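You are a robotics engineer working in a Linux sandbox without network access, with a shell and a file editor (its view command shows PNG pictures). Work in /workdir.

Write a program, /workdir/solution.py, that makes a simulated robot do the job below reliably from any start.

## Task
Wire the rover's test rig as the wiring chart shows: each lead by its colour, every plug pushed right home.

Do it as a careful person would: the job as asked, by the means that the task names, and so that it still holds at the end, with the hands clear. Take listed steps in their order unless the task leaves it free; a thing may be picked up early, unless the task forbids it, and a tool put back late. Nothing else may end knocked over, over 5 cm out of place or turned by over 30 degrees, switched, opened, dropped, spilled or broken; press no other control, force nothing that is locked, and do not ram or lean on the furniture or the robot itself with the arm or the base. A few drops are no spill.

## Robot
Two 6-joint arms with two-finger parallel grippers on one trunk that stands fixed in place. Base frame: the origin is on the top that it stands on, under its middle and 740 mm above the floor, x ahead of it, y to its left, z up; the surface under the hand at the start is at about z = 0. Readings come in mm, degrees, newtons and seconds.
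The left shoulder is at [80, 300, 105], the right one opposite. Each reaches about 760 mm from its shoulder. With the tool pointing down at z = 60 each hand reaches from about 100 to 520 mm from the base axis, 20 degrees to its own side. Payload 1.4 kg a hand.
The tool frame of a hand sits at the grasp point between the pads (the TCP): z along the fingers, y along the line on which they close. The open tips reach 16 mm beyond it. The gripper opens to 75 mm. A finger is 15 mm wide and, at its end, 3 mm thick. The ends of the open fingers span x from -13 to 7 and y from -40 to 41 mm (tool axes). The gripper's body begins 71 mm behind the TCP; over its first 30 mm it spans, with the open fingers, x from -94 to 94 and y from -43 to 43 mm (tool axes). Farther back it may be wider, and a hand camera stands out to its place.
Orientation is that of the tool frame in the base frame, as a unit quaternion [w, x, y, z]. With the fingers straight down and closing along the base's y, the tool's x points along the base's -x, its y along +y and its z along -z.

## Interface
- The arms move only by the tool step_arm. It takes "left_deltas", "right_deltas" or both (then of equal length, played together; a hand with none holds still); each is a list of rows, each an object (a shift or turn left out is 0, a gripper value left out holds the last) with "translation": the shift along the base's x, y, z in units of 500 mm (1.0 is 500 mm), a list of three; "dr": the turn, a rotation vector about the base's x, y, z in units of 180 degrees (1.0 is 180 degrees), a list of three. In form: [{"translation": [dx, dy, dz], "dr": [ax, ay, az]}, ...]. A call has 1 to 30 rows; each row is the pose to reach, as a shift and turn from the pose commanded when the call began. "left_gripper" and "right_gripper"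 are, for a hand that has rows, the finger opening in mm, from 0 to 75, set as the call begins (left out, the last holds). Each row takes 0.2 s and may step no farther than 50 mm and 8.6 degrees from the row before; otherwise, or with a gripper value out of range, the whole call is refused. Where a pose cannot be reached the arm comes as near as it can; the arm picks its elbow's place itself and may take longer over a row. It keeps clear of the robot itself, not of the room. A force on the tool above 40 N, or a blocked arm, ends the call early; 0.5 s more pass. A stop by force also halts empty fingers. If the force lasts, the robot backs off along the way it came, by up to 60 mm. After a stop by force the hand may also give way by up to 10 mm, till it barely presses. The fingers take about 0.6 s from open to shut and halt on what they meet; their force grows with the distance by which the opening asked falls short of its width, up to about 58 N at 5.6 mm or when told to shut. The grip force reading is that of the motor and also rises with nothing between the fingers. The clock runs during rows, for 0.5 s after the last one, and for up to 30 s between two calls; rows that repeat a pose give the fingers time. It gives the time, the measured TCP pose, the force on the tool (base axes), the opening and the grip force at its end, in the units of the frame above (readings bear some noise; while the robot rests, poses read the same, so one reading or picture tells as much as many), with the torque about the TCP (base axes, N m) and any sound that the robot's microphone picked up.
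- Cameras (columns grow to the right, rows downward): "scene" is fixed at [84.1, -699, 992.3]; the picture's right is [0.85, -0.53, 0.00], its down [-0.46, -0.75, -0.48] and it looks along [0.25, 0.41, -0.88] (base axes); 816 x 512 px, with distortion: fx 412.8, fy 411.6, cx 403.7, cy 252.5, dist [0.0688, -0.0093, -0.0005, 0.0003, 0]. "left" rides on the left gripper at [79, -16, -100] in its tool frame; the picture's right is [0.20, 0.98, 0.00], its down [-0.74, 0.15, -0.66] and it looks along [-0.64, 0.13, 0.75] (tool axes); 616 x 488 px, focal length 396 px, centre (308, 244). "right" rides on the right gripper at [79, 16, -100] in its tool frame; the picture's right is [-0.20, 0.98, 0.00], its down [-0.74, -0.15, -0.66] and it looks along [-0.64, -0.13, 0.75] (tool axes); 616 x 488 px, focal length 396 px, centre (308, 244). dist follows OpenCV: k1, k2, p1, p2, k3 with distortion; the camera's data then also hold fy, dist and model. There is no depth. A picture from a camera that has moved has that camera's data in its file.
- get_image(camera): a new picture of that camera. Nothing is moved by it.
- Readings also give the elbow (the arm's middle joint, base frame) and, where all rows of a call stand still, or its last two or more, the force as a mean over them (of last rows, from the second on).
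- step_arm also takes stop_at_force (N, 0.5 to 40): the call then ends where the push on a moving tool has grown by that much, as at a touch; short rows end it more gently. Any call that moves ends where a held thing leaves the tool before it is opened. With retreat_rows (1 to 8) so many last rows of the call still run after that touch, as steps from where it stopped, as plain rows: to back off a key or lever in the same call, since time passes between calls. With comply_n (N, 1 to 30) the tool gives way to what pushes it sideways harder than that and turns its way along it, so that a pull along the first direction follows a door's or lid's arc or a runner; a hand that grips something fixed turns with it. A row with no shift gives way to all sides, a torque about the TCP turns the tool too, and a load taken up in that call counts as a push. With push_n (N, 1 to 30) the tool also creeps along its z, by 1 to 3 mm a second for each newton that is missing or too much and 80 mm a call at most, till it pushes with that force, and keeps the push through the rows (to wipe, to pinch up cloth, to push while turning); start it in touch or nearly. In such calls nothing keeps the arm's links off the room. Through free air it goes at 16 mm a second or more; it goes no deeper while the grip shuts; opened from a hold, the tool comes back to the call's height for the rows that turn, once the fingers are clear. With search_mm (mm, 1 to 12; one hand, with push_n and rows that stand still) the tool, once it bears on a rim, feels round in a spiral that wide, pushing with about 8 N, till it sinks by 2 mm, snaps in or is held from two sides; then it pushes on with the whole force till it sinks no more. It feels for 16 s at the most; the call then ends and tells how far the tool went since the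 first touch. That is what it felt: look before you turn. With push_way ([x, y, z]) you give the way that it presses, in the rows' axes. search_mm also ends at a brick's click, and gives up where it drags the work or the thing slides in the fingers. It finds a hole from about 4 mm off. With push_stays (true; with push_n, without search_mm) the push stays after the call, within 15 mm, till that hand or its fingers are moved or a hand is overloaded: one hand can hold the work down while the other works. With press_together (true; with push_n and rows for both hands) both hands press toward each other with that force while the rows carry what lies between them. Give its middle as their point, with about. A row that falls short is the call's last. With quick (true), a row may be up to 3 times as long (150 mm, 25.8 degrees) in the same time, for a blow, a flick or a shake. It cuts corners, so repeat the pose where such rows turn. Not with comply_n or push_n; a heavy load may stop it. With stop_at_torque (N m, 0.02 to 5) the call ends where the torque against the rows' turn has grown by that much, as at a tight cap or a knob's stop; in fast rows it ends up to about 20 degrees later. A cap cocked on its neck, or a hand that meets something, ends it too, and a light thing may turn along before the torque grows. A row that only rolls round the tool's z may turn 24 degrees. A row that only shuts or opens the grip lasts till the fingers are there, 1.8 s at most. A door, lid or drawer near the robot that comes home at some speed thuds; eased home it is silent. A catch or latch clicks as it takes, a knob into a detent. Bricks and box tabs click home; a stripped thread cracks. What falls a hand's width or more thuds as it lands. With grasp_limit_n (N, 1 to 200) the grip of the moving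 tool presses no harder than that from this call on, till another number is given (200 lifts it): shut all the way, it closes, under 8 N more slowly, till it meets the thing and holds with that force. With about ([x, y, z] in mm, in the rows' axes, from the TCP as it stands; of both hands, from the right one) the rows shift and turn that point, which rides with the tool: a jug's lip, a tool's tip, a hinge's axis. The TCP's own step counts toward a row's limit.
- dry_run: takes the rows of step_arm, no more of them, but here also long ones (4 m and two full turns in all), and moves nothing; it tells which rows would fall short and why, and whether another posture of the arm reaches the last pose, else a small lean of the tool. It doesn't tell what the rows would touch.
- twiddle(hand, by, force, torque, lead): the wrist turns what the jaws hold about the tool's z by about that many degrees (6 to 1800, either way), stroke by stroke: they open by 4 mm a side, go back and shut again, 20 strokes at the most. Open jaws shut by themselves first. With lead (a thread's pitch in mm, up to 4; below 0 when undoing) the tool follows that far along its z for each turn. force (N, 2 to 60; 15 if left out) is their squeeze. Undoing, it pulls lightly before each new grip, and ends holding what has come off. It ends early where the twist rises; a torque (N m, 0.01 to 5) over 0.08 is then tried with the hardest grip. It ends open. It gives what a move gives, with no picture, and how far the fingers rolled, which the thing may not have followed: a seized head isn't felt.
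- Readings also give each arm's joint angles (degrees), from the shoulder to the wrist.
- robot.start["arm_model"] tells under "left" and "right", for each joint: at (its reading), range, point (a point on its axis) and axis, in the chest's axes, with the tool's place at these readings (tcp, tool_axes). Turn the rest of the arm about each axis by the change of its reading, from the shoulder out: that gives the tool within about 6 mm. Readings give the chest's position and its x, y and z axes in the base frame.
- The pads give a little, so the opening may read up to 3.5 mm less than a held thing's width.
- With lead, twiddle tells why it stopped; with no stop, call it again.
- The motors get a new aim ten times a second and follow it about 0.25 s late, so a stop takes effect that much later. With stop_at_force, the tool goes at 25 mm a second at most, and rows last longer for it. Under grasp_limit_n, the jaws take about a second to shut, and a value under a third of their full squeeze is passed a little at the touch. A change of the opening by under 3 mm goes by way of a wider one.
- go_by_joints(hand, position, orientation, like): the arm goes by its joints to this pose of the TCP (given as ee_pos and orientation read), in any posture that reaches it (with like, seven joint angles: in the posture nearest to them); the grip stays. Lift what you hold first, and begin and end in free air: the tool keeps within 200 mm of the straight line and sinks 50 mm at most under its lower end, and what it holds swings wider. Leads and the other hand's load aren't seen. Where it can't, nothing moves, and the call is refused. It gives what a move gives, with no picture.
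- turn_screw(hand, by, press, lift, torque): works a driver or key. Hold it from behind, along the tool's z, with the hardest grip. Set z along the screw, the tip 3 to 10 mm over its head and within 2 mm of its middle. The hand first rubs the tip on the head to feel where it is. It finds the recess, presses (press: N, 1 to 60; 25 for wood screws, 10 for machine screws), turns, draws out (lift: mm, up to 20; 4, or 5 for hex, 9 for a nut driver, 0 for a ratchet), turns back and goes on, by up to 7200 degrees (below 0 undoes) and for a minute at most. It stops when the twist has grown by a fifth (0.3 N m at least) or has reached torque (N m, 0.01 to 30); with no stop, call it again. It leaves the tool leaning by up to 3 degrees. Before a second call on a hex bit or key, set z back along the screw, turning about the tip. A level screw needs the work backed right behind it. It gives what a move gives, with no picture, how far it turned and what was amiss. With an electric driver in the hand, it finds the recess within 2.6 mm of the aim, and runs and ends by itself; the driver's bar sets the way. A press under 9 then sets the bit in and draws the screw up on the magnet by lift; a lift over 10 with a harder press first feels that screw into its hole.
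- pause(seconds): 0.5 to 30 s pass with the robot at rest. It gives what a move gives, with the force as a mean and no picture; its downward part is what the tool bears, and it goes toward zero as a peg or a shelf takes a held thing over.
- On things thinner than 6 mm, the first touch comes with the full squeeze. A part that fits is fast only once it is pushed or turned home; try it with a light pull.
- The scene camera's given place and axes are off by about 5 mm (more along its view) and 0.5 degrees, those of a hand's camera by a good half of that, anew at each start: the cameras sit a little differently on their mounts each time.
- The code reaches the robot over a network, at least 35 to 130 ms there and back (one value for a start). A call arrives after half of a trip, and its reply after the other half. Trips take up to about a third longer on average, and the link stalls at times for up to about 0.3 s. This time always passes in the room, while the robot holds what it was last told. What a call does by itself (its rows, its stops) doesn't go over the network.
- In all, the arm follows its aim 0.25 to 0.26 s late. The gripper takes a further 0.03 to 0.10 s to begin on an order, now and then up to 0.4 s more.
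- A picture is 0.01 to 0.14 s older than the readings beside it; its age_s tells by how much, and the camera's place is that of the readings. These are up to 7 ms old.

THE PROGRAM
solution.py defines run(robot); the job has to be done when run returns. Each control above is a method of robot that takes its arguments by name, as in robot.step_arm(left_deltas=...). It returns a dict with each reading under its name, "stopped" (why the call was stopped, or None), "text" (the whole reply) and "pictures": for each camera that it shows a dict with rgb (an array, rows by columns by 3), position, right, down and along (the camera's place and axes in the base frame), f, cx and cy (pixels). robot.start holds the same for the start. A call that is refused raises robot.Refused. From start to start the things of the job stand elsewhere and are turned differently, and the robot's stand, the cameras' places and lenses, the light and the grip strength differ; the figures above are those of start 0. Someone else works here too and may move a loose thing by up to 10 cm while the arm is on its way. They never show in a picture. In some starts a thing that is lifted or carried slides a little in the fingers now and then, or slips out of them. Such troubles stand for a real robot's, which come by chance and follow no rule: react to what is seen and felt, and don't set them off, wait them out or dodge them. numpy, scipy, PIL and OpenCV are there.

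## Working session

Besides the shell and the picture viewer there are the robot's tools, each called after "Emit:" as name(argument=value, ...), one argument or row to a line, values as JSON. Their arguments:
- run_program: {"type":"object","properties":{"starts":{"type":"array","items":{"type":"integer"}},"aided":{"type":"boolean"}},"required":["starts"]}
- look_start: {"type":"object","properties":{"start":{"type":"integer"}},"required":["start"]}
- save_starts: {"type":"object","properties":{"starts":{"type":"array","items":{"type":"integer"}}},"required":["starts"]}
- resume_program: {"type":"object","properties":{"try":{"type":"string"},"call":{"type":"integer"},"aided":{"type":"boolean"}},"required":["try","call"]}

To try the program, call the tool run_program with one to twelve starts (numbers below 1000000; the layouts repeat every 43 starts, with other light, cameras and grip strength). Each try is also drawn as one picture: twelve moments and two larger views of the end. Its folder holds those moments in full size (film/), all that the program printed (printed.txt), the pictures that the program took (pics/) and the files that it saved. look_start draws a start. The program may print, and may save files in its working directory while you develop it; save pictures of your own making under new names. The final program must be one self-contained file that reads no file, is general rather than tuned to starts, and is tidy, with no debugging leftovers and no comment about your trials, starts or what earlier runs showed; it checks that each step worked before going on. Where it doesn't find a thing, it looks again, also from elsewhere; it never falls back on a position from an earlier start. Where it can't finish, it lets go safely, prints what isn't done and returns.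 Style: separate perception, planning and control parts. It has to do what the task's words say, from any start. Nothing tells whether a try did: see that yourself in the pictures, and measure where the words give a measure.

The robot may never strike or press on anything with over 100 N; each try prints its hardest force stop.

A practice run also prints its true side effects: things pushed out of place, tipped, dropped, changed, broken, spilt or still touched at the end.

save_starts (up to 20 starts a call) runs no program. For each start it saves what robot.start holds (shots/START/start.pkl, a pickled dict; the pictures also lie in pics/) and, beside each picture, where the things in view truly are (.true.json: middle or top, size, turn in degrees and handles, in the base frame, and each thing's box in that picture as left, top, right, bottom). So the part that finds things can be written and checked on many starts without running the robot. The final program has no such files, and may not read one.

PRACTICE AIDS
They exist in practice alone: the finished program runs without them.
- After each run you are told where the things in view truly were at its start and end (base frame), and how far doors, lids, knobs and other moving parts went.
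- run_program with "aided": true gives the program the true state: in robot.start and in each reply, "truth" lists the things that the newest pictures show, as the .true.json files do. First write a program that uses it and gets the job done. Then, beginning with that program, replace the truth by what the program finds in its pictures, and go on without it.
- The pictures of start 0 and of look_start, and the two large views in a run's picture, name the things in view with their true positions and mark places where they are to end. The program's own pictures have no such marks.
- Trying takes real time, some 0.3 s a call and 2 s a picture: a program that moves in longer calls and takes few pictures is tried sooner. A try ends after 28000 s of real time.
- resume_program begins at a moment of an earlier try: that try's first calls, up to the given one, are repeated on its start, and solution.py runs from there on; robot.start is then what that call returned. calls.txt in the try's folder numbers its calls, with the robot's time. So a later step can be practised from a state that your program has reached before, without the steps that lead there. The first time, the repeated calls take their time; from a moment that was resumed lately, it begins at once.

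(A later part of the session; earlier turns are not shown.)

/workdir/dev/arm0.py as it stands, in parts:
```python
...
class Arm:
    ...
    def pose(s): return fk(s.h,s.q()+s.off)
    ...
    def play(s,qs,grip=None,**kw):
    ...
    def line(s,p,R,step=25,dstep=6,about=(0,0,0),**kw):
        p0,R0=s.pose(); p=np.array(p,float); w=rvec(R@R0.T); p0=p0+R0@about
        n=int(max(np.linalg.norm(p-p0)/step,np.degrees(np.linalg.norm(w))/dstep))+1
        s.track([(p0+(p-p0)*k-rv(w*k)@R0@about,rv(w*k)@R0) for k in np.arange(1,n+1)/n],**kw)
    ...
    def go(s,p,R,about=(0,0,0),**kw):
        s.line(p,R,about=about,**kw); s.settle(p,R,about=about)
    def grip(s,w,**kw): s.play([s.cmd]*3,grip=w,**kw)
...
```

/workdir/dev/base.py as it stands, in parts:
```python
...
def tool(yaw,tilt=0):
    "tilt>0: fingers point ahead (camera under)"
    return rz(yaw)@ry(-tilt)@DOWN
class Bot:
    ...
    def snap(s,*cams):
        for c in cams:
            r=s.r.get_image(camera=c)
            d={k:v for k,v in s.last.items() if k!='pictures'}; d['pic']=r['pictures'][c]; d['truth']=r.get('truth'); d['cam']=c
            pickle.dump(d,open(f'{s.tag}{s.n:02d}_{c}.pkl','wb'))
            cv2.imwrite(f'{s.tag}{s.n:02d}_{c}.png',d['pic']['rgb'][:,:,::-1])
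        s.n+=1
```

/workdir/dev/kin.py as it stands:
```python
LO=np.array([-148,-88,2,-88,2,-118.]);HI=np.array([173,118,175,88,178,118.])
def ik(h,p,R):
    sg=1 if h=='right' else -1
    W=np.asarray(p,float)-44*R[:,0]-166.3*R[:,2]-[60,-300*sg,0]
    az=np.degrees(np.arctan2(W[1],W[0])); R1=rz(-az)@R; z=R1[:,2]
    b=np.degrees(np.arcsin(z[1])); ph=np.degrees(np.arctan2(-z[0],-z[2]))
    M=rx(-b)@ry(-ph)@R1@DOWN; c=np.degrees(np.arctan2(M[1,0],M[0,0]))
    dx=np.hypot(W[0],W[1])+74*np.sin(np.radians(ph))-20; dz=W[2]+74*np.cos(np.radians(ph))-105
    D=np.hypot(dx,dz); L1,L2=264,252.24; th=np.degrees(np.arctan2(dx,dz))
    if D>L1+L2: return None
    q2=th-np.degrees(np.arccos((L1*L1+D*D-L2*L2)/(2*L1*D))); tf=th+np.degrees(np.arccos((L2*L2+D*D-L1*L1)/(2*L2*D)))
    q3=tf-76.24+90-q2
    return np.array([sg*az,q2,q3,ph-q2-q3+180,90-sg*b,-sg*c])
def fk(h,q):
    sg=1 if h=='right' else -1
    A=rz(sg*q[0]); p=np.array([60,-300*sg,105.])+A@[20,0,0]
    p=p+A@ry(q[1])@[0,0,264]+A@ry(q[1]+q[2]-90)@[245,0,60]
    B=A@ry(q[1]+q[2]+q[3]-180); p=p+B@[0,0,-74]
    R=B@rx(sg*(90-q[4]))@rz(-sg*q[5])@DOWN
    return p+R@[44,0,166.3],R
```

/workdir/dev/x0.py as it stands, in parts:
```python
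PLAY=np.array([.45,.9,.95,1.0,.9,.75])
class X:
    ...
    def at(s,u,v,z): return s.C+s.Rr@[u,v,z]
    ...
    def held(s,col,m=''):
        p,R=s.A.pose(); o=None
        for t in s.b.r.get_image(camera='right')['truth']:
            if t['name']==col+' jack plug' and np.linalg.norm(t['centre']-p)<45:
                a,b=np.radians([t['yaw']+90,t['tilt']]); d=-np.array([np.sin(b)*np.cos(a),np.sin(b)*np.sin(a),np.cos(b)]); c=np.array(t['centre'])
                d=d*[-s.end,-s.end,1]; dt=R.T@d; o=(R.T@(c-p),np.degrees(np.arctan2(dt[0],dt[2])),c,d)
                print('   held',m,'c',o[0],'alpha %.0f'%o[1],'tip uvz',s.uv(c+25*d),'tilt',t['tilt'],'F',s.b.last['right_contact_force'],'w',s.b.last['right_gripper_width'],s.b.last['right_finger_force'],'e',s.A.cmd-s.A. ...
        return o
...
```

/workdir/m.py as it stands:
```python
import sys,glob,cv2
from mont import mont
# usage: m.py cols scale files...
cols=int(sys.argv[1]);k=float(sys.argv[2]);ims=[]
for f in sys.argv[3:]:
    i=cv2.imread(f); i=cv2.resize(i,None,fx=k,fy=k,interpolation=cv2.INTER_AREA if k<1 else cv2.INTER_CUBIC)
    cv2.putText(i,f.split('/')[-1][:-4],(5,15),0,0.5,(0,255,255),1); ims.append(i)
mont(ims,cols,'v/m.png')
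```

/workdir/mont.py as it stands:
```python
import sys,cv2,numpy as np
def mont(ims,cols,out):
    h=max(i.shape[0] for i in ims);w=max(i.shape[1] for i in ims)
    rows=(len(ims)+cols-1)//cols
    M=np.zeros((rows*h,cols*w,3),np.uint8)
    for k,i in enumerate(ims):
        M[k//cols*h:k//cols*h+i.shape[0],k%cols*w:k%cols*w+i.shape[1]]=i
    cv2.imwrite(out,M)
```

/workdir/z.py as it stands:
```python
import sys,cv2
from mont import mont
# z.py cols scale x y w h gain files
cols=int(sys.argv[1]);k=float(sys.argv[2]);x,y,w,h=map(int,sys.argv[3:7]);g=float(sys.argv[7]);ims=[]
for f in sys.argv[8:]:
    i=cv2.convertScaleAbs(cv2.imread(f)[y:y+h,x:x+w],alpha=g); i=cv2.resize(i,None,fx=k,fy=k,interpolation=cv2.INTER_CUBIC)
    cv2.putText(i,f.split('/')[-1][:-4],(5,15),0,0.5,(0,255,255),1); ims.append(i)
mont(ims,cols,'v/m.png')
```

Emit:
resume_program(
  try="013_start12",
  call=161,
  aided=true,
)

```text
start 12: the program ran to its end; ended at 143 s after 35 calls; force stops 0; side effects: rig red lead b is still touched; picture: runs/024_start12/film.png
truly, at the start (base frame, mm): yellow patch lead middle [338.0, 108.0, 3.0]; yellow jack plug middle [184.0, 108.0, 6.0], turned -90.0 degrees; yellow jack plug middle [490.0, 112.0, 6.0], turned -88.0 degrees; red patch lead middle [331.0, -541.0, 3.0]; red jack plug middle [186.0, -589.0, 6.0], turned -72.0 degrees; red jack plug middle [477.0, -494.0, 6.0], turned -72.0 degrees; white patch lead middle [457.0, 88.0, 3.0]; white jack plug middle [314.0, 36.0, 6.0], turned -70.0 degrees; white jack plug middle [601.0, 142.0, 6.0], turned -70.0 degrees; green patch lead middle [478.0, -595.0, 3.0]; green jack plug middle [328.0, -564.0, 6.0], turned -96.0 degrees; green jack plug middle [625.0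, -636.0, 6.0], turned -106.0 degrees; blue patch lead middle [301.0, 290.0, 3.0]; blue jack plug middle [151.0, 260.0, 6.0], turned -78.0 degrees; blue jack plug middle [451.0, 322.0, 6.0], turned -78.0 degrees; test rig middle [339.0, -196.0, 22.0], turned -96.0 degrees
truly, at the end (base frame, mm): yellow patch lead middle [338.0, 108.0, 3.0]; yellow jack plug middle [184.0, 108.0, 6.0], turned -90.0 degrees; yellow jack plug middle [490.0, 112.0, 6.0], turned -88.0 degrees; red patch lead middle [278.0, -236.0, 120.0]; red jack plug middle [284.0, -153.0, 51.0], turned -89.0 degrees; red jack plug middle [272.0, -339.0, 76.0], turned -126.0 degrees; white patch lead middle [457.0, 88.0, 3.0]; white jack plug middle [314.0, 36.0, 6.0], turned -70.0 degrees; white jack plug middle [601.0, 142.0, 6.0], turned -70.0 degrees; green patch lead middle [478.0, -595.0, 3.0]; green jack plug middle [328.0, -564.0, 6.0], turned -96.0 degrees; green jack plug middle [625.0, -636.0, 6.0], turned -106.0 degrees; blue patch lead middle [301.0, 290.0, 3.0]; blue jack plug middle [151.0, 260.0, 6.0], turned -78.0 degrees; blue jack plug middle [451.0, 322.0, 6.0], turned -78.0 degrees; test rig middle [339.0, -195.0, 22.0], turned -96.0 degrees
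[(array([ 284., -153.,   51.]), array([-0., -0., -1.])), (array([ 321., -373.,   17.]), array([ 0.1,  0.8, -0.6]))]
[180.1  61.2  17. ] [-0.1 -0.8 -0.6]
   settle 3 [ 0.6 -0.2 -0. ]
down 130.1 p [ 321.5 -367.9   28.2] z [ -4.8 -29.4 -49. ] F [-1.0, 0.4, 5.7] w 24.3 0.1 e [-0.3  1.7  0.8 -1.3 -2.2  0.7]
   held shut c [ 1.2 -1.8 11.6] alpha -20 tip uvz [199.8  56.8   0.3] tilt 51 F [-2.5, -0.5, 4.7] w 11.5 15.8 e [-0.2  1.3  0.8 -1.3 -2.3  0.5]
   held up c [ 0.5 -3.7 12.2] alpha -20 tip uvz [195.1  60.4  57.9] tilt 50 F [0.4, -0.2, -3.0] w 11.5 15.9 e [ 0.4 -1.1 -1.3  2.3 -1.1 -0.9]
light 141.6 p [ 270.1 -337.7   88.8] z [  8.4  -4.8 -56.5] F [3.7, 0.5, 2.1] w 12.1 6.1 e [-0.2 -0.5  0.3  0.9 -0.7 -0.5]
light 142.9 p [ 270.  -337.7   88.8] z [  8.4  -4.8 -56.5] F [5.1, 1.2, 0.4] w 12.1 5.9 e [-0.2 -0.5  0.3  0.9 -0.7 -0.5]
```

```bash
cd /workdir; ls runs/024_start12; python3 m.py 3 0.8 runs/024_start12/e0*_right.png; cp v/m.png v/a.png; python3 z.py 1 2.5 250 130 300 280 1.3 runs/024_start12/e01_scene.png
```

```text
calls.txt
e00_right.pkl
e00_right.png
e01_right.pkl
e01_right.png
e01_scene.pkl
e01_scene.png
e02_right.pkl
e02_right.png
e03_right.pkl
e03_right.png
e04_right.pkl
e04_right.png
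e05_right.pkl
e05_right.png
film
film.png
pics
printed.txt
solution.py
```

View /workdir/v/a.png

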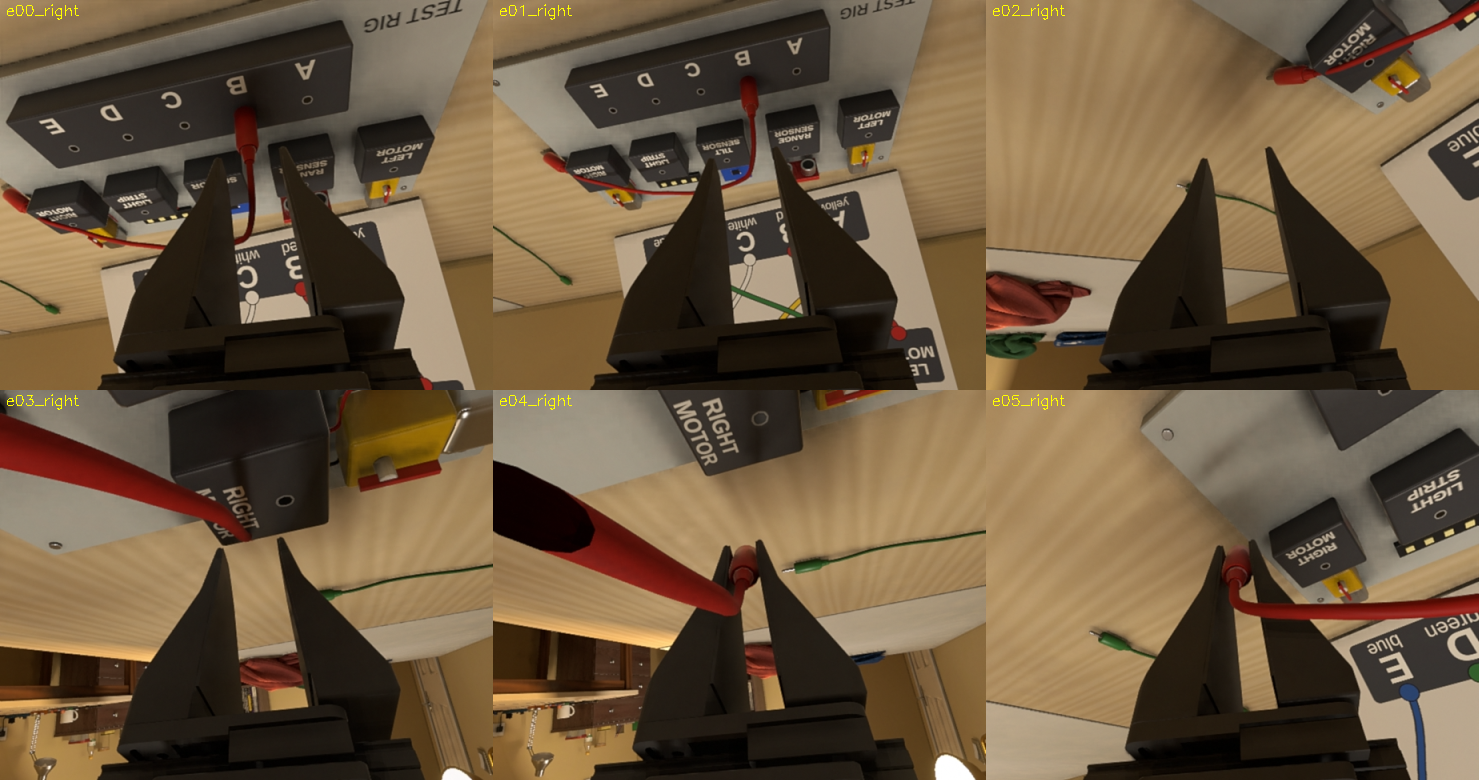

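View /workdir/runs/024_start12/film.png

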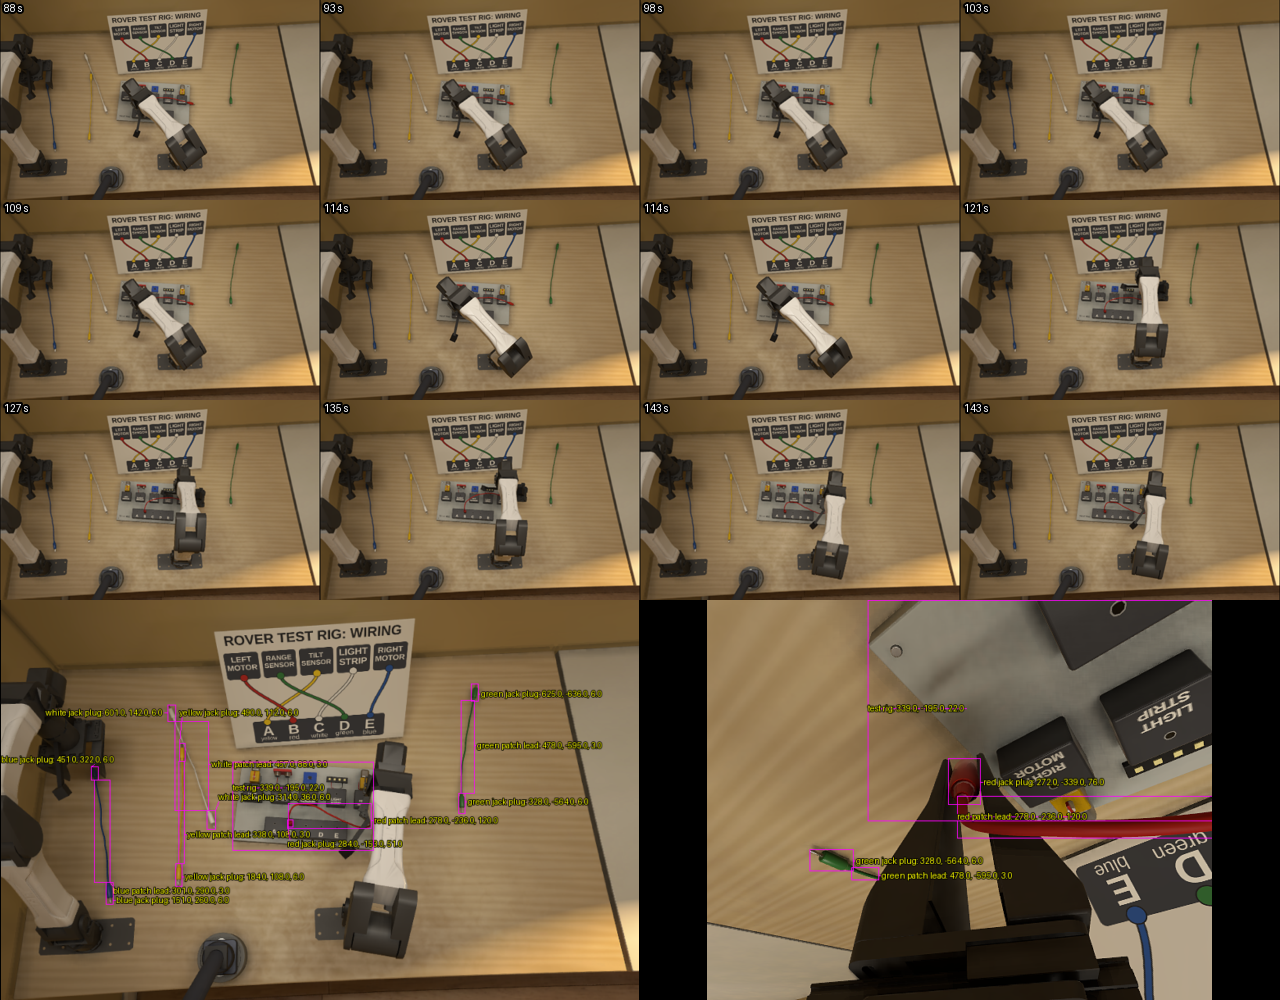

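```bash
cd /workdir; cat > dev/kp.py <<'E'
exec(open('dev/base.py').read()); exec(open('dev/kin.py').read())
import glob
np.set_printoptions(precision=3,suppress=True,linewidth=200)
def jac(h,q):
    p,R=fk(h,q); J=np.zeros((6,6))
    for i in range(6):
        d=np.zeros(6); d[i]=.01; p2,R2=fk(h,q+d); J[:3,i]=(p2-p)/1000/np.radians(.01); J[3:,i]=Rot.from_matrix(R2@R.T).as_rotvec()/np.radians(.01)
    return J
for f in sorted(glob.glob('runs/*/log.npy')):
    L=np.load(f)
    if L.shape[1]!=25: continue
    for sg in (1,-1):
        M=L[L[:,0]==sg]
        if len(M)<20: continue
        h='right' if sg==1 else 'left'
        tau=np.array([jac(h,r[7:13]).T@r[19:25] for r in M]); e=np.radians(M[:,1:7]-M[:,7:13])
        k=[np.polyfit(e[:,i],tau[:,i],1) for i in range(6)]
        print(f,h,len(M),'k',-np.array(k)[:,0],'b',np.array(k)[:,1],'res',np.array([np.std(np.polyval(k[i],e[:,i])-tau[:,i]) for i in range(6)]),'|e|',np.degrees(np.abs(e).mean(0)))
E
python3 dev/kp.py; cat dev/db.py
```

```text
runs/017_start28/log.npy right 66 k [ 33.775   9.969  79.987 -18.146   6.508   6.831] b [-0.123  0.162  0.057  0.162  0.035 -0.024] res [0.348 0.852 0.813 0.918 0.29  0.147] |e| [0.503 0.626 1.058 0.895 1.032 0.866]
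runs/017_start28/log.npy left 66 k [ 41.8   -10.027  89.395  22.452   4.248   4.194] b [-0.062  0.136 -0.141 -0.033 -0.017  0.005] res [0.426 0.779 0.945 1.094 0.303 0.171] |e| [0.484 0.666 0.907 0.842 1.072 1.02 ]
runs/017_start8/log.npy right 66 k [ 43.189   2.697  99.617 -17.523   6.451   6.863] b [ 0.008  0.2    0.075  0.173  0.014 -0.005] res [0.29  0.814 0.559 0.928 0.236 0.135] |e| [0.385 0.55  0.954 0.859 1.044 0.714]
runs/017_start8/log.npy left 66 k [ 50.884 -14.045 101.979  21.668   3.126   3.323] b [-0.048  0.123 -0.028 -0.077  0.014  0.009] res [0.4   0.719 0.668 1.078 0.295 0.173] |e| [0.426 0.686 0.909 0.886 1.043 0.73 ]
import sys; sys.path.insert(0,'dev')
from base import *
exec(open('dev/kin.py').read())
np.set_printoptions(precision=2,suppress=True,linewidth=200)
def levers(h,q):
    sg=1 if h=='right' else -1
    A=rz(sg*q[0]); S=A@[20,0,0]; E=S+A@ry(q[1])@[0,0,264]; J=E+A@ry(q[1]+q[2]-90)@[245,0,60]
    B=A@ry(q[1]+q[2]+q[3]-180); W=J+B@[0,0,-74]; p,R=fk(h,q); G=W+R@[30,0,70]
    f=A[:,0]; ax5=B[:,0]
    t5=np.cross(G-W,[0,0,-1])@ax5
    return np.array([(E-S)@f,(J-E)@f,(G-J)@f,t5])/100
for run in sys.argv[1:]:
    L=np.load(run+'/log.npy')
    for sg,h in ((1,'right'),(-1,'left')):
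        D=L[L[:,0]==sg]; e=D[:,1:7]-D[:,7:13]; mv=np.sign(D[:,7:13]-D[:,13:19]); lv=np.array([levers(h,q) for q in D[:,7:13]])
        print(run,h,len(D))
        for j in range(6):
            g={0:lv[:,0]*0,1:lv[:,0]*1+lv[:,1]*.7+lv[:,2]*.4,2:lv[:,1]+lv[:,2]*.6,3:lv[:,2],4:lv[:,3],5:lv[:,0]*0}[j]
            ok=np.abs(D[:,7+j]-D[:,13+j])>.5
            X=np.c_[np.ones(len(D)),g,mv[:,j],mv[:,j]*np.abs(g)]
            c=np.linalg.lstsq(X[ok],e[ok,j],rcond=None)[0]
            print('  j',j+1,ok.sum(),'bias,g,play,play|g|',c,'rms %.2f'%np.std(X[ok]@c-e[ok,j]),'g range',g.min().round(1),g.max().round(1))
```

```bash
cd /workdir; cat >> dev/kp.py <<'E'
L=np.load('runs/017_start8/log.npy')
for sg,h in ((1,'right'),(-1,'left')):
    M=L[L[:,0]==sg]
    e=np.radians(M[:,1:7]-M[:,7:13])
    for name,f in (('full',lambda r: jac(h,r[7:13]).T@r[19:25]),('F only',lambda r: jac(h,r[7:13])[:3].T@r[19:22]),('T only',lambda r: jac(h,r[7:13])[3:].T@r[22:25])):
        tau=np.array([f(r) for r in M]); X=np.c_[e,np.ones(len(e))]
        c=np.linalg.lstsq(X,tau,rcond=None)[0]; print(h,name); print(-c.T[:,:6].round(0), (X@c-tau).std(0), tau.std(0))
E
python3 dev/kp.py | tail -45
```

```text
runs/017_start28/log.npy left 66 k [ 41.8   -10.027  89.395  22.452   4.248   4.194] b [-0.062  0.136 -0.141 -0.033 -0.017  0.005] res [0.426 0.779 0.945 1.094 0.303 0.171] |e| [0.484 0.666 0.907 0.842 1.072 1.02 ]
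runs/017_start8/log.npy right 66 k [ 43.189   2.697  99.617 -17.523   6.451   6.863] b [ 0.008  0.2    0.075  0.173  0.014 -0.005] res [0.29  0.814 0.559 0.928 0.236 0.135] |e| [0.385 0.55  0.954 0.859 1.044 0.714]
runs/017_start8/log.npy left 66 k [ 50.884 -14.045 101.979  21.668   3.126   3.323] b [-0.048  0.123 -0.028 -0.077  0.014  0.009] res [0.4   0.719 0.668 1.078 0.295 0.173] |e| [0.426 0.686 0.909 0.886 1.043 0.73 ]
right full
[[ 41.  10.  -6.  -7.  -2.   8.]
 [ -1.  11.  47.   7.  -2.   3.]
 [ -6. -31. 101.  12.  -3.   4.]
 [ -3. -34.  50.  12.  -4.   4.]
 [-28.   1.  -1.  -0.   7.  -3.]
 [ -1.   2.  -4.  -4.  -1.   7.]] [0.231 0.254 0.415 0.29  0.14  0.113] [0.421 0.814 1.781 0.966 0.264 0.161]
right F only
[[ 39.   9.  -7.  -7.  -2.  12.]
 [ -1.  12.  47.   2.  -2.   3.]
 [ -6. -31. 101.   7.  -3.   5.]
 [ -3. -34.  50.   7.  -4.   5.]
 [-27.   0.  -1.  -1.   2.  -4.]
 [  1.   2.  -3.  -3.  -1.   3.]] [0.233 0.259 0.418 0.292 0.142 0.115] [0.421 0.842 1.808 0.987 0.233 0.134]
right T only
[[ 2.  0.  0. -0. -1. -5.]
 [ 1. -1.  0.  5.  0. -1.]
 [ 1. -1.  0.  5.  0. -1.]
 [ 1. -1.  0.  5.  0. -1.]
 [-1.  1.  0.  0.  6.  0.]
 [-1.  0. -1. -0. -1.  4.]] [0.025 0.031 0.031 0.031 0.024 0.034] [0.073 0.082 0.082 0.082 0.109 0.067]
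left full
[[ 55.  -9.   1.   3.   6.   2.]
 [  3.   9.  43.   8.  -3.   5.]
 [ 14. -34.  90.  17.  -7.  12.]
 [ 10. -39.  45.  16.  -4.   9.]
 [-32.   0.   0.   3.   5.  -3.]
 [  8.  -1.   0.   1.   2.   4.]] [0.368 0.239 0.456 0.309 0.116 0.157] [0.572 0.74  1.803 1.131 0.3   0.179]
left F only
[[ 54.  -8.   1.   3.   8.   6.]
 [  4.   9.  43.   2.  -3.   5.]
 [ 15. -34.  90.  11.  -8.  11.]
 [ 11. -38.  45.  10.  -5.   9.]
 [-31.  -0.   0.   3.  -1.  -3.]
 [  8.  -2.   0.   0.   1.  -1.]] [0.368 0.236 0.461 0.31  0.117 0.138] [0.574 0.714 1.778 1.102 0.289 0.155]
left T only
[[ 1. -1. -0. -1. -2. -4.]
 [-1. -0. -0.  6.  1.  0.]
 [-1. -0. -0.  6.  1.  0.]
 [-1. -0. -0.  6.  1.  0.]
 [-1.  1.  0.  0.  6. -0.]
 [-0.  0.  0.  1.  1.  5.]] [0.03  0.03  0.03  0.03  0.025 0.03 ] [0.08  0.098 0.098 0.098 0.112 0.076]
```

```bash
cd /workdir; cat > dev/x1.py <<'E'
KP=np.array([80,80,80,10,10,10.])
def jac(h,q,about):
    f=lambda q:(lambda p,R:p+R@about)(*fk(h,q))
    return np.array([(f(q+d)-f(q-d))/.02 for d in np.eye(6)*.01]).T   # mm/deg
def ff(h,q,about,F): return np.degrees(jac(h,q,about).T@np.array(F,float)/1000/np.radians(1)/KP)
def ax(a): return np.array([np.sin(np.radians(a)),0,np.cos(np.radians(a))])
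def push(A,p,R,about,F,tip=None,lead=None,**kw):
    "command pose with force feed-forward"
    q=A.q(); t=ik(A.h,np.array(p)-R@about,R)-A.off; d=t-q
    if lead is None: lead=np.clip(d/.25,-1,1)*PLAY
    A.play([t+lead+ff(A.h,q,about if tip is None else tip,F)]*2,**kw)
E
cat > dev/e16.py <<'E'
def run(robot):
    x=X(robot); x.end=-1; A=x.A; T=28
    R=tool(x.yaw,T); A.line(x.at(-36,10,110),R)
    A.grip(0,grasp_limit_n=200)
    c,al,cw,d=x.held('red'); tip=c+25*ax(al)
    A.go(x.at(-36,4,47),R,about=tip); c,al,cw,d=x.held('red'); tip=c+25*ax(al); x.b.snap('right')
    A.go(x.at(-36,4,44),R,about=tip); c,al,cw,d=x.held('red'); tip=c+25*ax(al); x.b.snap('right')
    q0=A.q(); J=jac('right',q0,tip); print(x.Rr.T@J)
    for k in range(8):
        cmd=A.cmd.copy(); cmd[1]+=.35; A.play([cmd]); x.held('red','j2')
    x.b.snap('right')
    for k in range(8):
        cmd=A.cmd.copy(); cmd[3]+=.4; A.play([cmd]); x.held('red','j4')
    x.b.snap('right')
E
mk(){ cat dev/base.py dev/kin.py dev/arm0.py dev/x0.py dev/x1.py dev/$1.py > solution.py; }; mk e16
```

```text
(no output)
```

Emit:
resume_program(
  try="012_start12",
  call=25,
  aided=true,
)

```text
start 12: the program ran to its end; ended at 54 s after 52 calls; force stops 0; side effects: rig red lead a is still touched; picture: runs/025_start12/film.png
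truly, at the start (base frame, mm): yellow patch lead middle [338.0, 108.0, 3.0]; yellow jack plug middle [184.0, 108.0, 6.0], turned -90.0 degrees; yellow jack plug middle [490.0, 112.0, 6.0], turned -88.0 degrees; red patch lead middle [331.0, -541.0, 3.0]; red jack plug middle [186.0, -589.0, 6.0], turned -72.0 degrees; red jack plug middle [477.0, -494.0, 6.0], turned -72.0 degrees; white patch lead middle [457.0, 88.0, 3.0]; white jack plug middle [314.0, 36.0, 6.0], turned -70.0 degrees; white jack plug middle [601.0, 142.0, 6.0], turned -70.0 degrees; green patch lead middle [478.0, -595.0, 3.0]; green jack plug middle [328.0, -564.0, 6.0], turned -96.0 degrees; green jack plug middle [625.0, -636.0, 6.0], turned -106.0 degrees; blue patch lead middle [301.0, 290.0, 3.0]; blue jack plug middle [151.0, 260.0, 6.0], turned -78.0 degrees; blue jack plug middle [451.0, 322.0, 6.0], turned -78.0 degrees; test rig middle [339.0, -196.0, 22.0], turned -96.0 degrees
truly, at the end (base frame, mm): yellow patch lead middle [338.0, 108.0, 3.0]; yellow jack plug middle [184.0, 108.0, 6.0], turned -90.0 degrees; yellow jack plug middle [490.0, 112.0, 6.0], turned -88.0 degrees; red patch lead middle [374.0, -251.0, 72.0]; red jack plug middle [302.0, -155.0, 59.0], turned -89.0 degrees; red jack plug middle [391.0, -385.0, 15.0], turned 174.0 degrees; white patch lead middle [457.0, 88.0, 3.0]; white jack plug middle [314.0, 36.0, 6.0], turned -70.0 degrees; white jack plug middle [601.0, 142.0, 6.0], turned -70.0 degrees; green patch lead middle [478.0, -595.0, 3.0]; green jack plug middle [328.0, -564.0, 6.0], turned -96.0 degrees; green jack plug middle [625.0, -636.0, 6.0], turned -106.0 degrees; blue patch lead middle [301.0, 290.0, 3.0]; blue jack plug middle [151.0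, 260.0, 6.0], turned -78.0 degrees; blue jack plug middle [451.0, 322.0, 6.0], turned -78.0 degrees; test rig middle [339.0, -196.0, 22.0], turned -96.0 degrees
 -0.3  0.3]
   held  c [ 0.4 -1.1 16.4] alpha 68 tip uvz [-32.7   2.5  43.8] tilt 40 F [-0.3, 0.8, 3.3] w 11.3 57.0 e [-0.5  0.9  0.8 -1.1  0.8 -0.8]
[[-3.7  0.8  3.9  3.2  2.6 -1.2]
 [-3.  -0.8 -4.2 -3.5  2.2  0.1]
 [ 0.  -4.4 -5.2 -0.9  0.3  0. ]]
   held j2 c [-0.8 -0.2 15.5] alpha 68 tip uvz [-32.6   2.2  43.1] tilt 41 F [-0.7, 1.2, 2.5] w 11.3 57.0 e [-0.4  1.   0.7 -1.1  0.8 -0.8]
   held j2 c [-1.   0.3 15.4] alpha 68 tip uvz [-32.6   2.2  41.1] tilt 41 F [-1.0, 0.4, 3.1] w 11.3 57.1 e [-0.4  1.   0.5 -1.   0.8 -0.8]
   held j2 c [-0.7  0.2 15.8] alpha 68 tip uvz [-32.9   2.2  40.1] tilt 41 F [-1.2, 0.7, 5.3] w 11.3 56.6 e [-0.4  1.3  0.4 -0.9  0.8 -0.8]
   held j2 c [-0.8  0.2 15.7] alpha 68 tip uvz [-32.6   2.2  40.1] tilt 41 F [-3.3, 0.2, 5.7] w 11.3 57.0 e [-0.4  1.5  0.6 -1.   0.7 -0.9]
   held j2 c [-0.8  0.1 15.6] alpha 68 tip uvz [-32.6   2.2  40.1] tilt 41 F [-3.9, -1.4, 6.2] w 11.3 56.8 e [-0.5  1.9  0.5 -0.8  0.7 -0.8]
   held j2 c [-0.9  0.1 15.3] alpha 68 tip uvz [-32.6   2.2  40.1] tilt 41 F [-5.9, -2.6, 5.6] w 11.3 56.7 e [-0.4  2.2  0.5 -0.8  0.9 -0.7]
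   held j2 c [-0.8  0.1 15.2] alpha 68 tip uvz [-32.6   2.2  40.1] tilt 41 F [-5.6, -1.7, 8.6] w 11.3 56.8 e [-0.4  2.4  0.5 -0.8  0.8 -0.8]
   held j2 c [-1.5  0.2 15.2] alpha 68 tip uvz [-32.7   3.2  40.1] tilt 41 F [-6.8, -2.6, 9.8] w 11.3 57.1 e [-0.4  2.2  1.  -1.3  0.8 -0.7]
   held j4 c [-1.4  0.3 15. ] alpha 68 tip uvz [-32.7   3.2  40.1] tilt 41 F [-7.4, -2.2, 9.2] w 11.3 56.9 e [-0.3  2.2  1.  -0.8  0.8 -0.5]
   held j4 c [-1.4  0.2 15. ] alpha 68 tip uvz [-32.7   3.2  40.1] tilt 41 F [-5.7, -1.7, 9.3] w 11.3 57.1 e [-0.3  2.2  1.  -0.4  0.8 -0.4]
   held j4 c [-1.4  0.2 15. ] alpha 68 tip uvz [-32.7   3.2  40.1] tilt 41 F [-5.5, -1.4, 9.2] w 11.3 56.4 e [-0.3  2.2  1.   0.   0.8 -0.4]
   held j4 c [-1.4  0.3 15. ] alpha 68 tip uvz [-32.7   3.2  40.1] tilt 41 F [-4.7, -1.2, 9.6] w 11.3 57.1 e [-0.3  2.3  1.   0.4  0.8 -0.3]
   held j4 c [-1.5  0.4 15.1] alpha 68 tip uvz [-32.7   3.2  40.1] tilt 41 F [-3.7, -0.8, 9.1] w 11.3 57.1 e [-0.3  2.3  1.   0.8  0.8 -0.4]
   held j4 c [-1.5  0.5 15.1] alpha 68 tip uvz [-32.7   3.2  40.1] tilt 41 F [-6.1, -1.7, 8.5] w 11.3 57.4 e [-0.3  2.1  1.1  1.   0.8 -0.4]
   held j4 c [-1.5  0.6 15.2] alpha 68 tip uvz [-32.7   3.2  40.1] tilt 41 F [-3.6, 1.5, 8.4] w 11.3 57.1 e [-0.3  2.2  1.1  1.4  0.8 -0.4]
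   held j4 c [-1.5  0.7 15.1] alpha 68 tip uvz [-32.7   3.2  40.1] tilt 41 F [-4.9, 0.1, 7.4] w 11.3 57.0 e [-0.3  2.2  1.1  1.8  0.8 -0.4]
```

```bash
cd /workdir; cat >> dev/x1.py <<'E'
def creep(A,goal,tip,J3=(0,1,3),tol=.25,n=12,v=False):
    J3=list(J3); goal=np.array(goal,float); last=None
    here=lambda:(lambda p,R:p+R@tip)(*A.pose())
    for i in range(n):
        e=goal-here(); q=A.q(); J=jac(A.h,q,tip)[:,J3]; d=np.linalg.solve(J,e); lead=(A.cmd-q)[J3]
        if v: print('     creep',i,(e*10).round(),(d*100).round(),(lead*100).round())
        if np.abs(e).max()<tol*1.5 : break
        cmd=A.cmd.copy()
        for k,j in enumerate(J3):
            L=np.linalg.norm(J[:,k])
            if abs(d[k])*L<tol: continue
            s=np.sign(d[k])
            if lead[k]*s<.6*PLAY[j]: cmd[j]=q[j]+s*.75*PLAY[j]+d[k]*.8
            elif last is not None and abs(last[k]-d[k])*L<.1: cmd[j]+=s*max(abs(d[k]),.12)
            else: cmd[j]+=d[k]*.9
        last=d; A.play([cmd])
    print('   creep',i,((goal-here())*10).round())
E
cat > dev/e16.py <<'E'
def run(robot):
    x=X(robot); x.end=-1; A=x.A; T=28
    R=tool(x.yaw,T); A.line(x.at(-36,10,110),R)
    A.grip(0,grasp_limit_n=200)
    c,al,cw,d=x.held('red'); tip=c+25*ax(al)
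    A.go(x.at(-36,4,49),R,about=tip); c,al,cw,d=x.held('red'); tip=c+25*ax(al)
    rng=np.random.default_rng(0)
    for k in range(6):
        creep(A,x.at(-36,0,46)+rng.uniform(-2,2,3),tip,v=k<3)
    creep(A,x.at(-36,0,43),tip);c,al,cw,d=x.held('red'); x.b.snap('right')
    r=robot.get_image(camera='right'); print({k:v for k,v in r['pictures']['right'].items() if k!='rgb'}); print(r.keys())
E
mk(){ cat dev/base.py dev/kin.py dev/arm0.py dev/x0.py dev/x1.py dev/$1.py > solution.py; }; mk e16
```

```text
(no output)
```

Emit:
resume_program(
  try="012_start12",
  call=25,
  aided=true,
)

```text
start 12: the program ran to its end; ended at 91 s after 80 calls; force stops 0; side effects: rig red lead a is still touched; picture: runs/026_start12/film.png
truly, at the start (base frame, mm): yellow patch lead middle [338.0, 108.0, 3.0]; yellow jack plug middle [184.0, 108.0, 6.0], turned -90.0 degrees; yellow jack plug middle [490.0, 112.0, 6.0], turned -88.0 degrees; red patch lead middle [331.0, -541.0, 3.0]; red jack plug middle [186.0, -589.0, 6.0], turned -72.0 degrees; red jack plug middle [477.0, -494.0, 6.0], turned -72.0 degrees; white patch lead middle [457.0, 88.0, 3.0]; white jack plug middle [314.0, 36.0, 6.0], turned -70.0 degrees; white jack plug middle [601.0, 142.0, 6.0], turned -70.0 degrees; green patch lead middle [478.0, -595.0, 3.0]; green jack plug middle [328.0, -564.0, 6.0], turned -96.0 degrees; green jack plug middle [625.0, -636.0, 6.0], turned -106.0 degrees; blue patch lead middle [301.0, 290.0, 3.0]; blue jack plug middle [151.0, 260.0, 6.0], turned -78.0 degrees; blue jack plug middle [451.0, 322.0, 6.0], turned -78.0 degrees; test rig middle [339.0, -196.0, 22.0], turned -96.0 degrees
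truly, at the end (base frame, mm): yellow patch lead middle [338.0, 108.0, 3.0]; yellow jack plug middle [184.0, 108.0, 6.0], turned -90.0 degrees; yellow jack plug middle [490.0, 112.0, 6.0], turned -88.0 degrees; red patch lead middle [367.0, -250.0, 75.0]; red jack plug middle [299.0, -153.0, 64.0], turned -88.0 degrees; red jack plug middle [384.0, -385.0, 15.0], turned 173.0 degrees; white patch lead middle [457.0, 88.0, 3.0]; white jack plug middle [314.0, 36.0, 6.0], turned -70.0 degrees; white jack plug middle [601.0, 142.0, 6.0], turned -70.0 degrees; green patch lead middle [478.0, -595.0, 3.0]; green jack plug middle [328.0, -564.0, 6.0], turned -96.0 degrees; green jack plug middle [625.0, -636.0, 6.0], turned -106.0 degrees; blue patch lead middle [301.0, 290.0, 3.0]; blue jack plug middle [151.0, 260.0, 6.0], turned -78.0 degrees; blue jack plug middle [451.0, 322.0, 6.0], turned -78.0 degrees; test rig middle [339.0, -196.0, 22.0], turned -96.0 degrees
64 tip uvz [-34.6   1.4  49. ] tilt 37 F [3.4, 4.0, 1.6] w 11.3 57.0 e [-0.3 -0.8  1.1 -1.7  0.8 -1. ]
     creep 0 [ -8. -11. -48.] [ -9. 109.   3.] [ -34.  -79. -170.]
     creep 1 [-15.  -9. -10.] [ 4. 17. 33.] [ -35.   85. -117.]
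     creep 2 [-1.  5. 14.] [  8. -32.   4.] [-34.  65.  86.]
     creep 3 [14. -1. 11.] [-20. -23. -18.] [ 12. -84.  68.]
     creep 4 [ 2.  5. -2.] [  6.   7. -11.] [-25. -65. -71.]
     creep 5 [12. -5.  1.] [-24.   1. -15.] [ 12.  62. -92.]
     creep 6 [ 4. 10.  1.] [ 13.   2. -20.] [ -25.   55. -115.]
     creep 7 [12. -3.  3.] [-21.  -3. -17.] [  12.   55. -125.]
     creep 8 [-12.   2.   2.] [ 20. -10.  22.] [-17.  59. -89.]
     creep 9 [-2. -6.  1.] [-8. -4. 12.] [ 18. -54.  97.]
     creep 10 [12. 19.  3.] [ 18.   3. -44.] [ -8. -52.  51.]
     creep 11 [17.  8.  3.] [ -8.   2. -40.] [  26.  -53. -107.]
   creep 11 [ 7. 13.  3.]
     creep 0 [-18.  35.  38.] [ 82. -89.  13.] [ -30.  -60. -136.]
     creep 1 [-12.  10.  16.] [ 33. -40.  19.] [ 54. -83. 100.]
     creep 2 [ 7. 10. 12.] [  9. -24. -18.] [  53. -103.   85.]
     creep 3 [14. -4.  9.] [-26. -19. -15.] [  30. -109.  -80.]
     creep 4 [ 4. -0. -1.] [-5.  4. -7.] [ -36. -106.  -87.]
   creep 4 [ 4. -0. -1.]
     creep 0 [ 27.  -4. -16.] [-42.  49. -55.] [ -36. -106.  -87.]
     creep 1 [ 10.  -4. -14.] [-20.  36. -21.] [ -42.   87. -110.]
     creep 2 [ 4. -3. 12.] [ -9. -28.   4.] [-54.  71. -90.]
     creep 3 [-3.  6.  9.] [ 13. -21.   3.] [ -31.  -95. -101.]
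     creep 4 [-1.  3.  7.] [  5. -16.   2.] [  36. -114. -109.]
     creep 5 [ 3. -4.  0.] [-11.  -0.   0.] [  16. -112. -108.]
     creep 6 [ -8.   2. -11.] [14. 25.  6.] [-23. -81. -98.]
     creep 7 [ 0. -6. -9.] [-11.  19.   2.] [20. 78. 77.]
     creep 8 [-3.  5. -3.] [13.  7. -2.] [-15.  88.  75.]
     creep 9 [ 6. -2.  4.] [-10.  -8.  -6.] [18. 76. 67.]
     creep 10 [-2.  8.  1.] [17. -1. -5.] [-11. -69. -81.]
     creep 11 [ 4. -5.  1.] [-14.  -3.  -0.] [ 12. -62. -80.]
   creep 11 [-2.  6.  1.]
   creep 11 [ 6. -9.  1.]
   creep 3 [1. 0. 4.]
   creep 11 [ 4. -4.  6.]
   creep 11 [ -9. -12.  -9.]
   held  c [-1.4 -0.7 16. ] alpha 65 tip uvz [-34.3   1.4  44. ] tilt 37 F [3.7, 3.2, 0.6] w 11.3 56.8 e [ 0.2 -0.9  0.2 -0.9  0.6 -0.3]
{'position': array([ 180.2, -120.5,  125.1]), 'right': array([0.3, 0.9, 0.1]), 'down': array([ 0.3, -0.2,  0.9]), 'along': array([ 0.9, -0.3, -0.4]), 'f': 396.5, 'cx': 308.0, 'cy': 244.0, 'age_s': 0.141}
dict_keys(['stopped', 'text', 'taken', 'truth', 'pictures'])
```

```bash
cd /workdir; tail -4 runs/026_start12/calls.txt; cat > dev/e17.py <<'E'
def run(robot):
    x=X(robot,); x.end=-1; A=x.A; T=28
    c,al,cw,d=x.held('red'); tip=c+25*ax(al)
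    R=tool(x.yaw,T); H=x.at(-34.8,1.4,39.5)
    A.line(H+[0,0,12],R,about=tip); A.go(H+[0,0,4.5],R,about=tip); creep(A,H+[0,0,4],tip,n=6);  c,al,cw,d=x.held('red'); x.b.snap('right')
    here=lambda:(lambda p,R:p+R@tip)(*A.pose())
    for k in range(14):
        z=here()[2]; cmd=A.cmd.copy(); cmd[1]=max(cmd[1]+.25,A.q()[1]+.6); A.play([cmd]); e=(A.cmd-A.q())[1]; print('z',here(),'%.2f'%e)
        if e>1.45: break
    c,al,cw,d=x.held('red'); x.b.snap('right')
    A.grip(None,grasp_limit_n=1); c,al,cw,d=x.held('red')
    pin=c-3*ax(al); th0=al-T
    for th in np.linspace(th0,0,9)[1:]:
        t=np.radians(th); L=28-1-6*(1-th/th0)**2
        push(A,H+x.Rr@[0,L*np.sin(t),L*np.cos(t)-1],R,pin,[0,0,-1.5]); x.held('red','th %.0f'%th)
    x.b.snap('right')
E
mk(){ cat dev/base.py dev/kin.py dev/arm0.py dev/x0.py dev/x1.py dev/$1.py > solution.py; }; mk e17
```

```text
102 90.4 s step_arm
103 90.6 s get_image
104 90.8 s get_image
105 90.9 s get_image
```

Emit:
resume_program(
  try="026_start12",
  call=77,
  aided=true,
)

```text
start 12: the program ran to its end; ended at 96 s after 42 calls; force stops 0; side effects: rig red lead a is still touched; picture: runs/027_start12/film.png
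truly, at the start (base frame, mm): yellow patch lead middle [338.0, 108.0, 3.0]; yellow jack plug middle [184.0, 108.0, 6.0], turned -90.0 degrees; yellow jack plug middle [490.0, 112.0, 6.0], turned -88.0 degrees; red patch lead middle [331.0, -541.0, 3.0]; red jack plug middle [186.0, -589.0, 6.0], turned -72.0 degrees; red jack plug middle [477.0, -494.0, 6.0], turned -72.0 degrees; white patch lead middle [457.0, 88.0, 3.0]; white jack plug middle [314.0, 36.0, 6.0], turned -70.0 degrees; white jack plug middle [601.0, 142.0, 6.0], turned -70.0 degrees; green patch lead middle [478.0, -595.0, 3.0]; green jack plug middle [328.0, -564.0, 6.0], turned -96.0 degrees; green jack plug middle [625.0, -636.0, 6.0], turned -106.0 degrees; blue patch lead middle [301.0, 290.0, 3.0]; blue jack plug middle [151.0, 260.0, 6.0], turned -78.0 degrees; blue jack plug middle [451.0, 322.0, 6.0], turned -78.0 degrees; test rig middle [339.0, -196.0, 22.0], turned -96.0 degrees
truly, at the end (base frame, mm): yellow patch lead middle [338.0, 108.0, 3.0]; yellow jack plug middle [184.0, 108.0, 6.0], turned -90.0 degrees; yellow jack plug middle [490.0, 112.0, 6.0], turned -88.0 degrees; red patch lead middle [362.0, -251.0, 70.0]; red jack plug middle [284.0, -155.0, 59.0], turned -90.0 degrees; red jack plug middle [384.0, -386.0, 14.0], turned 173.0 degrees; white patch lead middle [457.0, 88.0, 3.0]; white jack plug middle [314.0, 36.0, 6.0], turned -70.0 degrees; white jack plug middle [601.0, 142.0, 6.0], turned -70.0 degrees; green patch lead middle [478.0, -595.0, 3.0]; green jack plug middle [328.0, -564.0, 6.0], turned -96.0 degrees; green jack plug middle [625.0, -636.0, 6.0], turned -106.0 degrees; blue patch lead middle [301.0, 290.0, 3.0]; blue jack plug middle [151.0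, 260.0, 6.0], turned -78.0 degrees; blue jack plug middle [451.0, 322.0, 6.0], turned -78.0 degrees; test rig middle [339.0, -196.0, 22.0], turned -96.0 degrees
   held  c [-1.2 -0.5 16. ] alpha 65 tip uvz [-30.6   1.8  46. ] tilt 37 F [-1.1, 0.2, -0.5] w 11.1 57.2 e [-0.1  0.1 -0.1  0.1  0.1  0. ]
   settle 2 [ 0.5 -0.1 -0.3]
   creep 3 [ 1. -1.  0.]
   held  c [-1.7 -1.1 15.8] alpha 65 tip uvz [-32.6   1.6  44. ] tilt 37 F [-2.6, -4.0, -3.4] w 11.1 56.7 e [ 0.2  0.6 -0.9  0.8  0.7 -0.6]
z [ 283.9 -152.7   43.5] 0.84
z [ 283.7 -153.1   42. ] 0.74
z [ 283.5 -153.1   41.9] 0.85
z [ 283.  -153.4   39.3] 0.57
z [ 283.1 -153.7   39.3] 0.85
z [ 283.  -153.4   39.3] 1.07
z [ 282.8 -153.4   39.1] 0.98
z [ 282.8 -153.3   38.9] 1.21
z [ 283.  -153.5   38.9] 1.38
z [ 282.9 -153.5   38.7] 1.64
   held  c [-1.4 -0.9 15.5] alpha 65 tip uvz [-32.4   0.2  39.3] tilt 38 F [-5.0, -3.3, 0.6] w 11.1 56.5 e [ 0.2  1.6 -0.6  0.5  0.8 -0.5]
   held  c [-1.8 -0.2 15.7] alpha 70 tip uvz [-33.6  -0.9  38. ] tilt 44 F [-3.5, -2.7, -1.3] w 12.1 5.1 e [ 0.2  0.7 -0.3  0.5  0.7 -0.5]
   held th 37 c [-1.6 -0.8 15.3] alpha 72 tip uvz [-32.6  -0.8  38. ] tilt 44 F [4.5, 3.6, 2.7] w 12.1 4.6 e [-0.  -1.1  1.3 -0.2 -0.8  0.6]
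   held th 32 c [-2.1 -1.1 15.9] alpha 72 tip uvz [-32.5  -1.8  39. ] tilt 44 F [5.0, 0.2, -1.7] w 12.1 5.4 e [ 0.6 -1.   0.3  2.2 -0.   0.7]
   held th 26 c [-1.8 -1.3 15.8] alpha 72 tip uvz [-32.3  -3.8  40. ] tilt 44 F [4.0, 0.8, -0.8] w 12.1 4.8 e [ 0.7 -1.1  0.4  2.2  0.2  0.9]
   held th 21 c [-2.3 -0.3 16.3] alpha 71 tip uvz [-31.7  -9.7  40. ] tilt 44 F [4.2, 1.3, 0.4] w 12.1 5.2 e [ 0.4 -0.7  0.9  1.4  0.4  0.8]
   held th 16 c [-2.  -0.7 15.7] alpha 72 tip uvz [-32.5 -10.8  42. ] tilt 44 F [3.6, 1.4, 1.2] w 12.1 5.3 e [ 0.4 -0.6  0.5  0.7  0.6  0.7]
   held th 11 c [-2.5 -0.6 16.1] alpha 71 tip uvz [-31.1 -14.7  40. ] tilt 44 F [6.0, 2.8, 1.9] w 12.1 5.1 e [ 0.4 -0.8  1.3  1.   0.3  0.4]
   held th 5 c [-1.8 -0.9 15.9] alpha 72 tip uvz [-31.  -15.7  40. ] tilt 44 F [6.0, 2.5, 3.0] w 12.1 4.7 e [ 0.5 -0.7  1.2 -0.6  0.2  0.5]
   held th 0 c [-2.5 -1.1 15.1] alpha 72 tip uvz [-31.  -15.7  41. ] tilt 44 F [4.3, -0.1, 4.0] w 12.1 4.8 e [ 0.8 -0.4  1.2 -0.  -0.3  1.2]
```

```bash
cd /workdir; cut -c1-190 runs/027_start12/printed.txt; python3 z.py 3 3 230 110 160 160 1.6 runs/027_start12/e0*_right.png
```

```text
   held  c [-1.2 -0.5 16. ] alpha 65 tip uvz [-30.6   1.8  46. ] tilt 37 F [-1.1, 0.2, -0.5] w 11.1 57.2 e [-0.1  0.1 -0.1  0.1  0.1  0. ]
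   settle 2 [ 0.5 -0.1 -0.3]
   creep 3 [ 1. -1.  0.]
   held  c [-1.7 -1.1 15.8] alpha 65 tip uvz [-32.6   1.6  44. ] tilt 37 F [-2.6, -4.0, -3.4] w 11.1 56.7 e [ 0.2  0.6 -0.9  0.8  0.7 -0.6]
z [ 283.9 -152.7   43.5] 0.84
z [ 283.7 -153.1   42. ] 0.74
z [ 283.5 -153.1   41.9] 0.85
z [ 283.  -153.4   39.3] 0.57
z [ 283.1 -153.7   39.3] 0.85
z [ 283.  -153.4   39.3] 1.07
z [ 282.8 -153.4   39.1] 0.98
z [ 282.8 -153.3   38.9] 1.21
z [ 283.  -153.5   38.9] 1.38
z [ 282.9 -153.5   38.7] 1.64
   held  c [-1.4 -0.9 15.5] alpha 65 tip uvz [-32.4   0.2  39.3] tilt 38 F [-5.0, -3.3, 0.6] w 11.1 56.5 e [ 0.2  1.6 -0.6  0.5  0.8 -0.5]
   held  c [-1.8 -0.2 15.7] alpha 70 tip uvz [-33.6  -0.9  38. ] tilt 44 F [-3.5, -2.7, -1.3] w 12.1 5.1 e [ 0.2  0.7 -0.3  0.5  0.7 -0.5]
   held th 37 c [-1.6 -0.8 15.3] alpha 72 tip uvz [-32.6  -0.8  38. ] tilt 44 F [4.5, 3.6, 2.7] w 12.1 4.6 e [-0.  -1.1  1.3 -0.2 -0.8  0.6]
   held th 32 c [-2.1 -1.1 15.9] alpha 72 tip uvz [-32.5  -1.8  39. ] tilt 44 F [5.0, 0.2, -1.7] w 12.1 5.4 e [ 0.6 -1.   0.3  2.2 -0.   0.7]
   held th 26 c [-1.8 -1.3 15.8] alpha 72 tip uvz [-32.3  -3.8  40. ] tilt 44 F [4.0, 0.8, -0.8] w 12.1 4.8 e [ 0.7 -1.1  0.4  2.2  0.2  0.9]
   held th 21 c [-2.3 -0.3 16.3] alpha 71 tip uvz [-31.7  -9.7  40. ] tilt 44 F [4.2, 1.3, 0.4] w 12.1 5.2 e [ 0.4 -0.7  0.9  1.4  0.4  0.8]
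   held th 16 c [-2.  -0.7 15.7] alpha 72 tip uvz [-32.5 -10.8  42. ] tilt 44 F [3.6, 1.4, 1.2] w 12.1 5.3 e [ 0.4 -0.6  0.5  0.7  0.6  0.7]
   held th 11 c [-2.5 -0.6 16.1] alpha 71 tip uvz [-31.1 -14.7  40. ] tilt 44 F [6.0, 2.8, 1.9] w 12.1 5.1 e [ 0.4 -0.8  1.3  1.   0.3  0.4]
   held th 5 c [-1.8 -0.9 15.9] alpha 72 tip uvz [-31.  -15.7  40. ] tilt 44 F [6.0, 2.5, 3.0] w 12.1 4.7 e [ 0.5 -0.7  1.2 -0.6  0.2  0.5]
   held th 0 c [-2.5 -1.1 15.1] alpha 72 tip uvz [-31.  -15.7  41. ] tilt 44 F [4.3, -0.1, 4.0] w 12.1 4.8 e [ 0.8 -0.4  1.2 -0.  -0.3  1.2]
```

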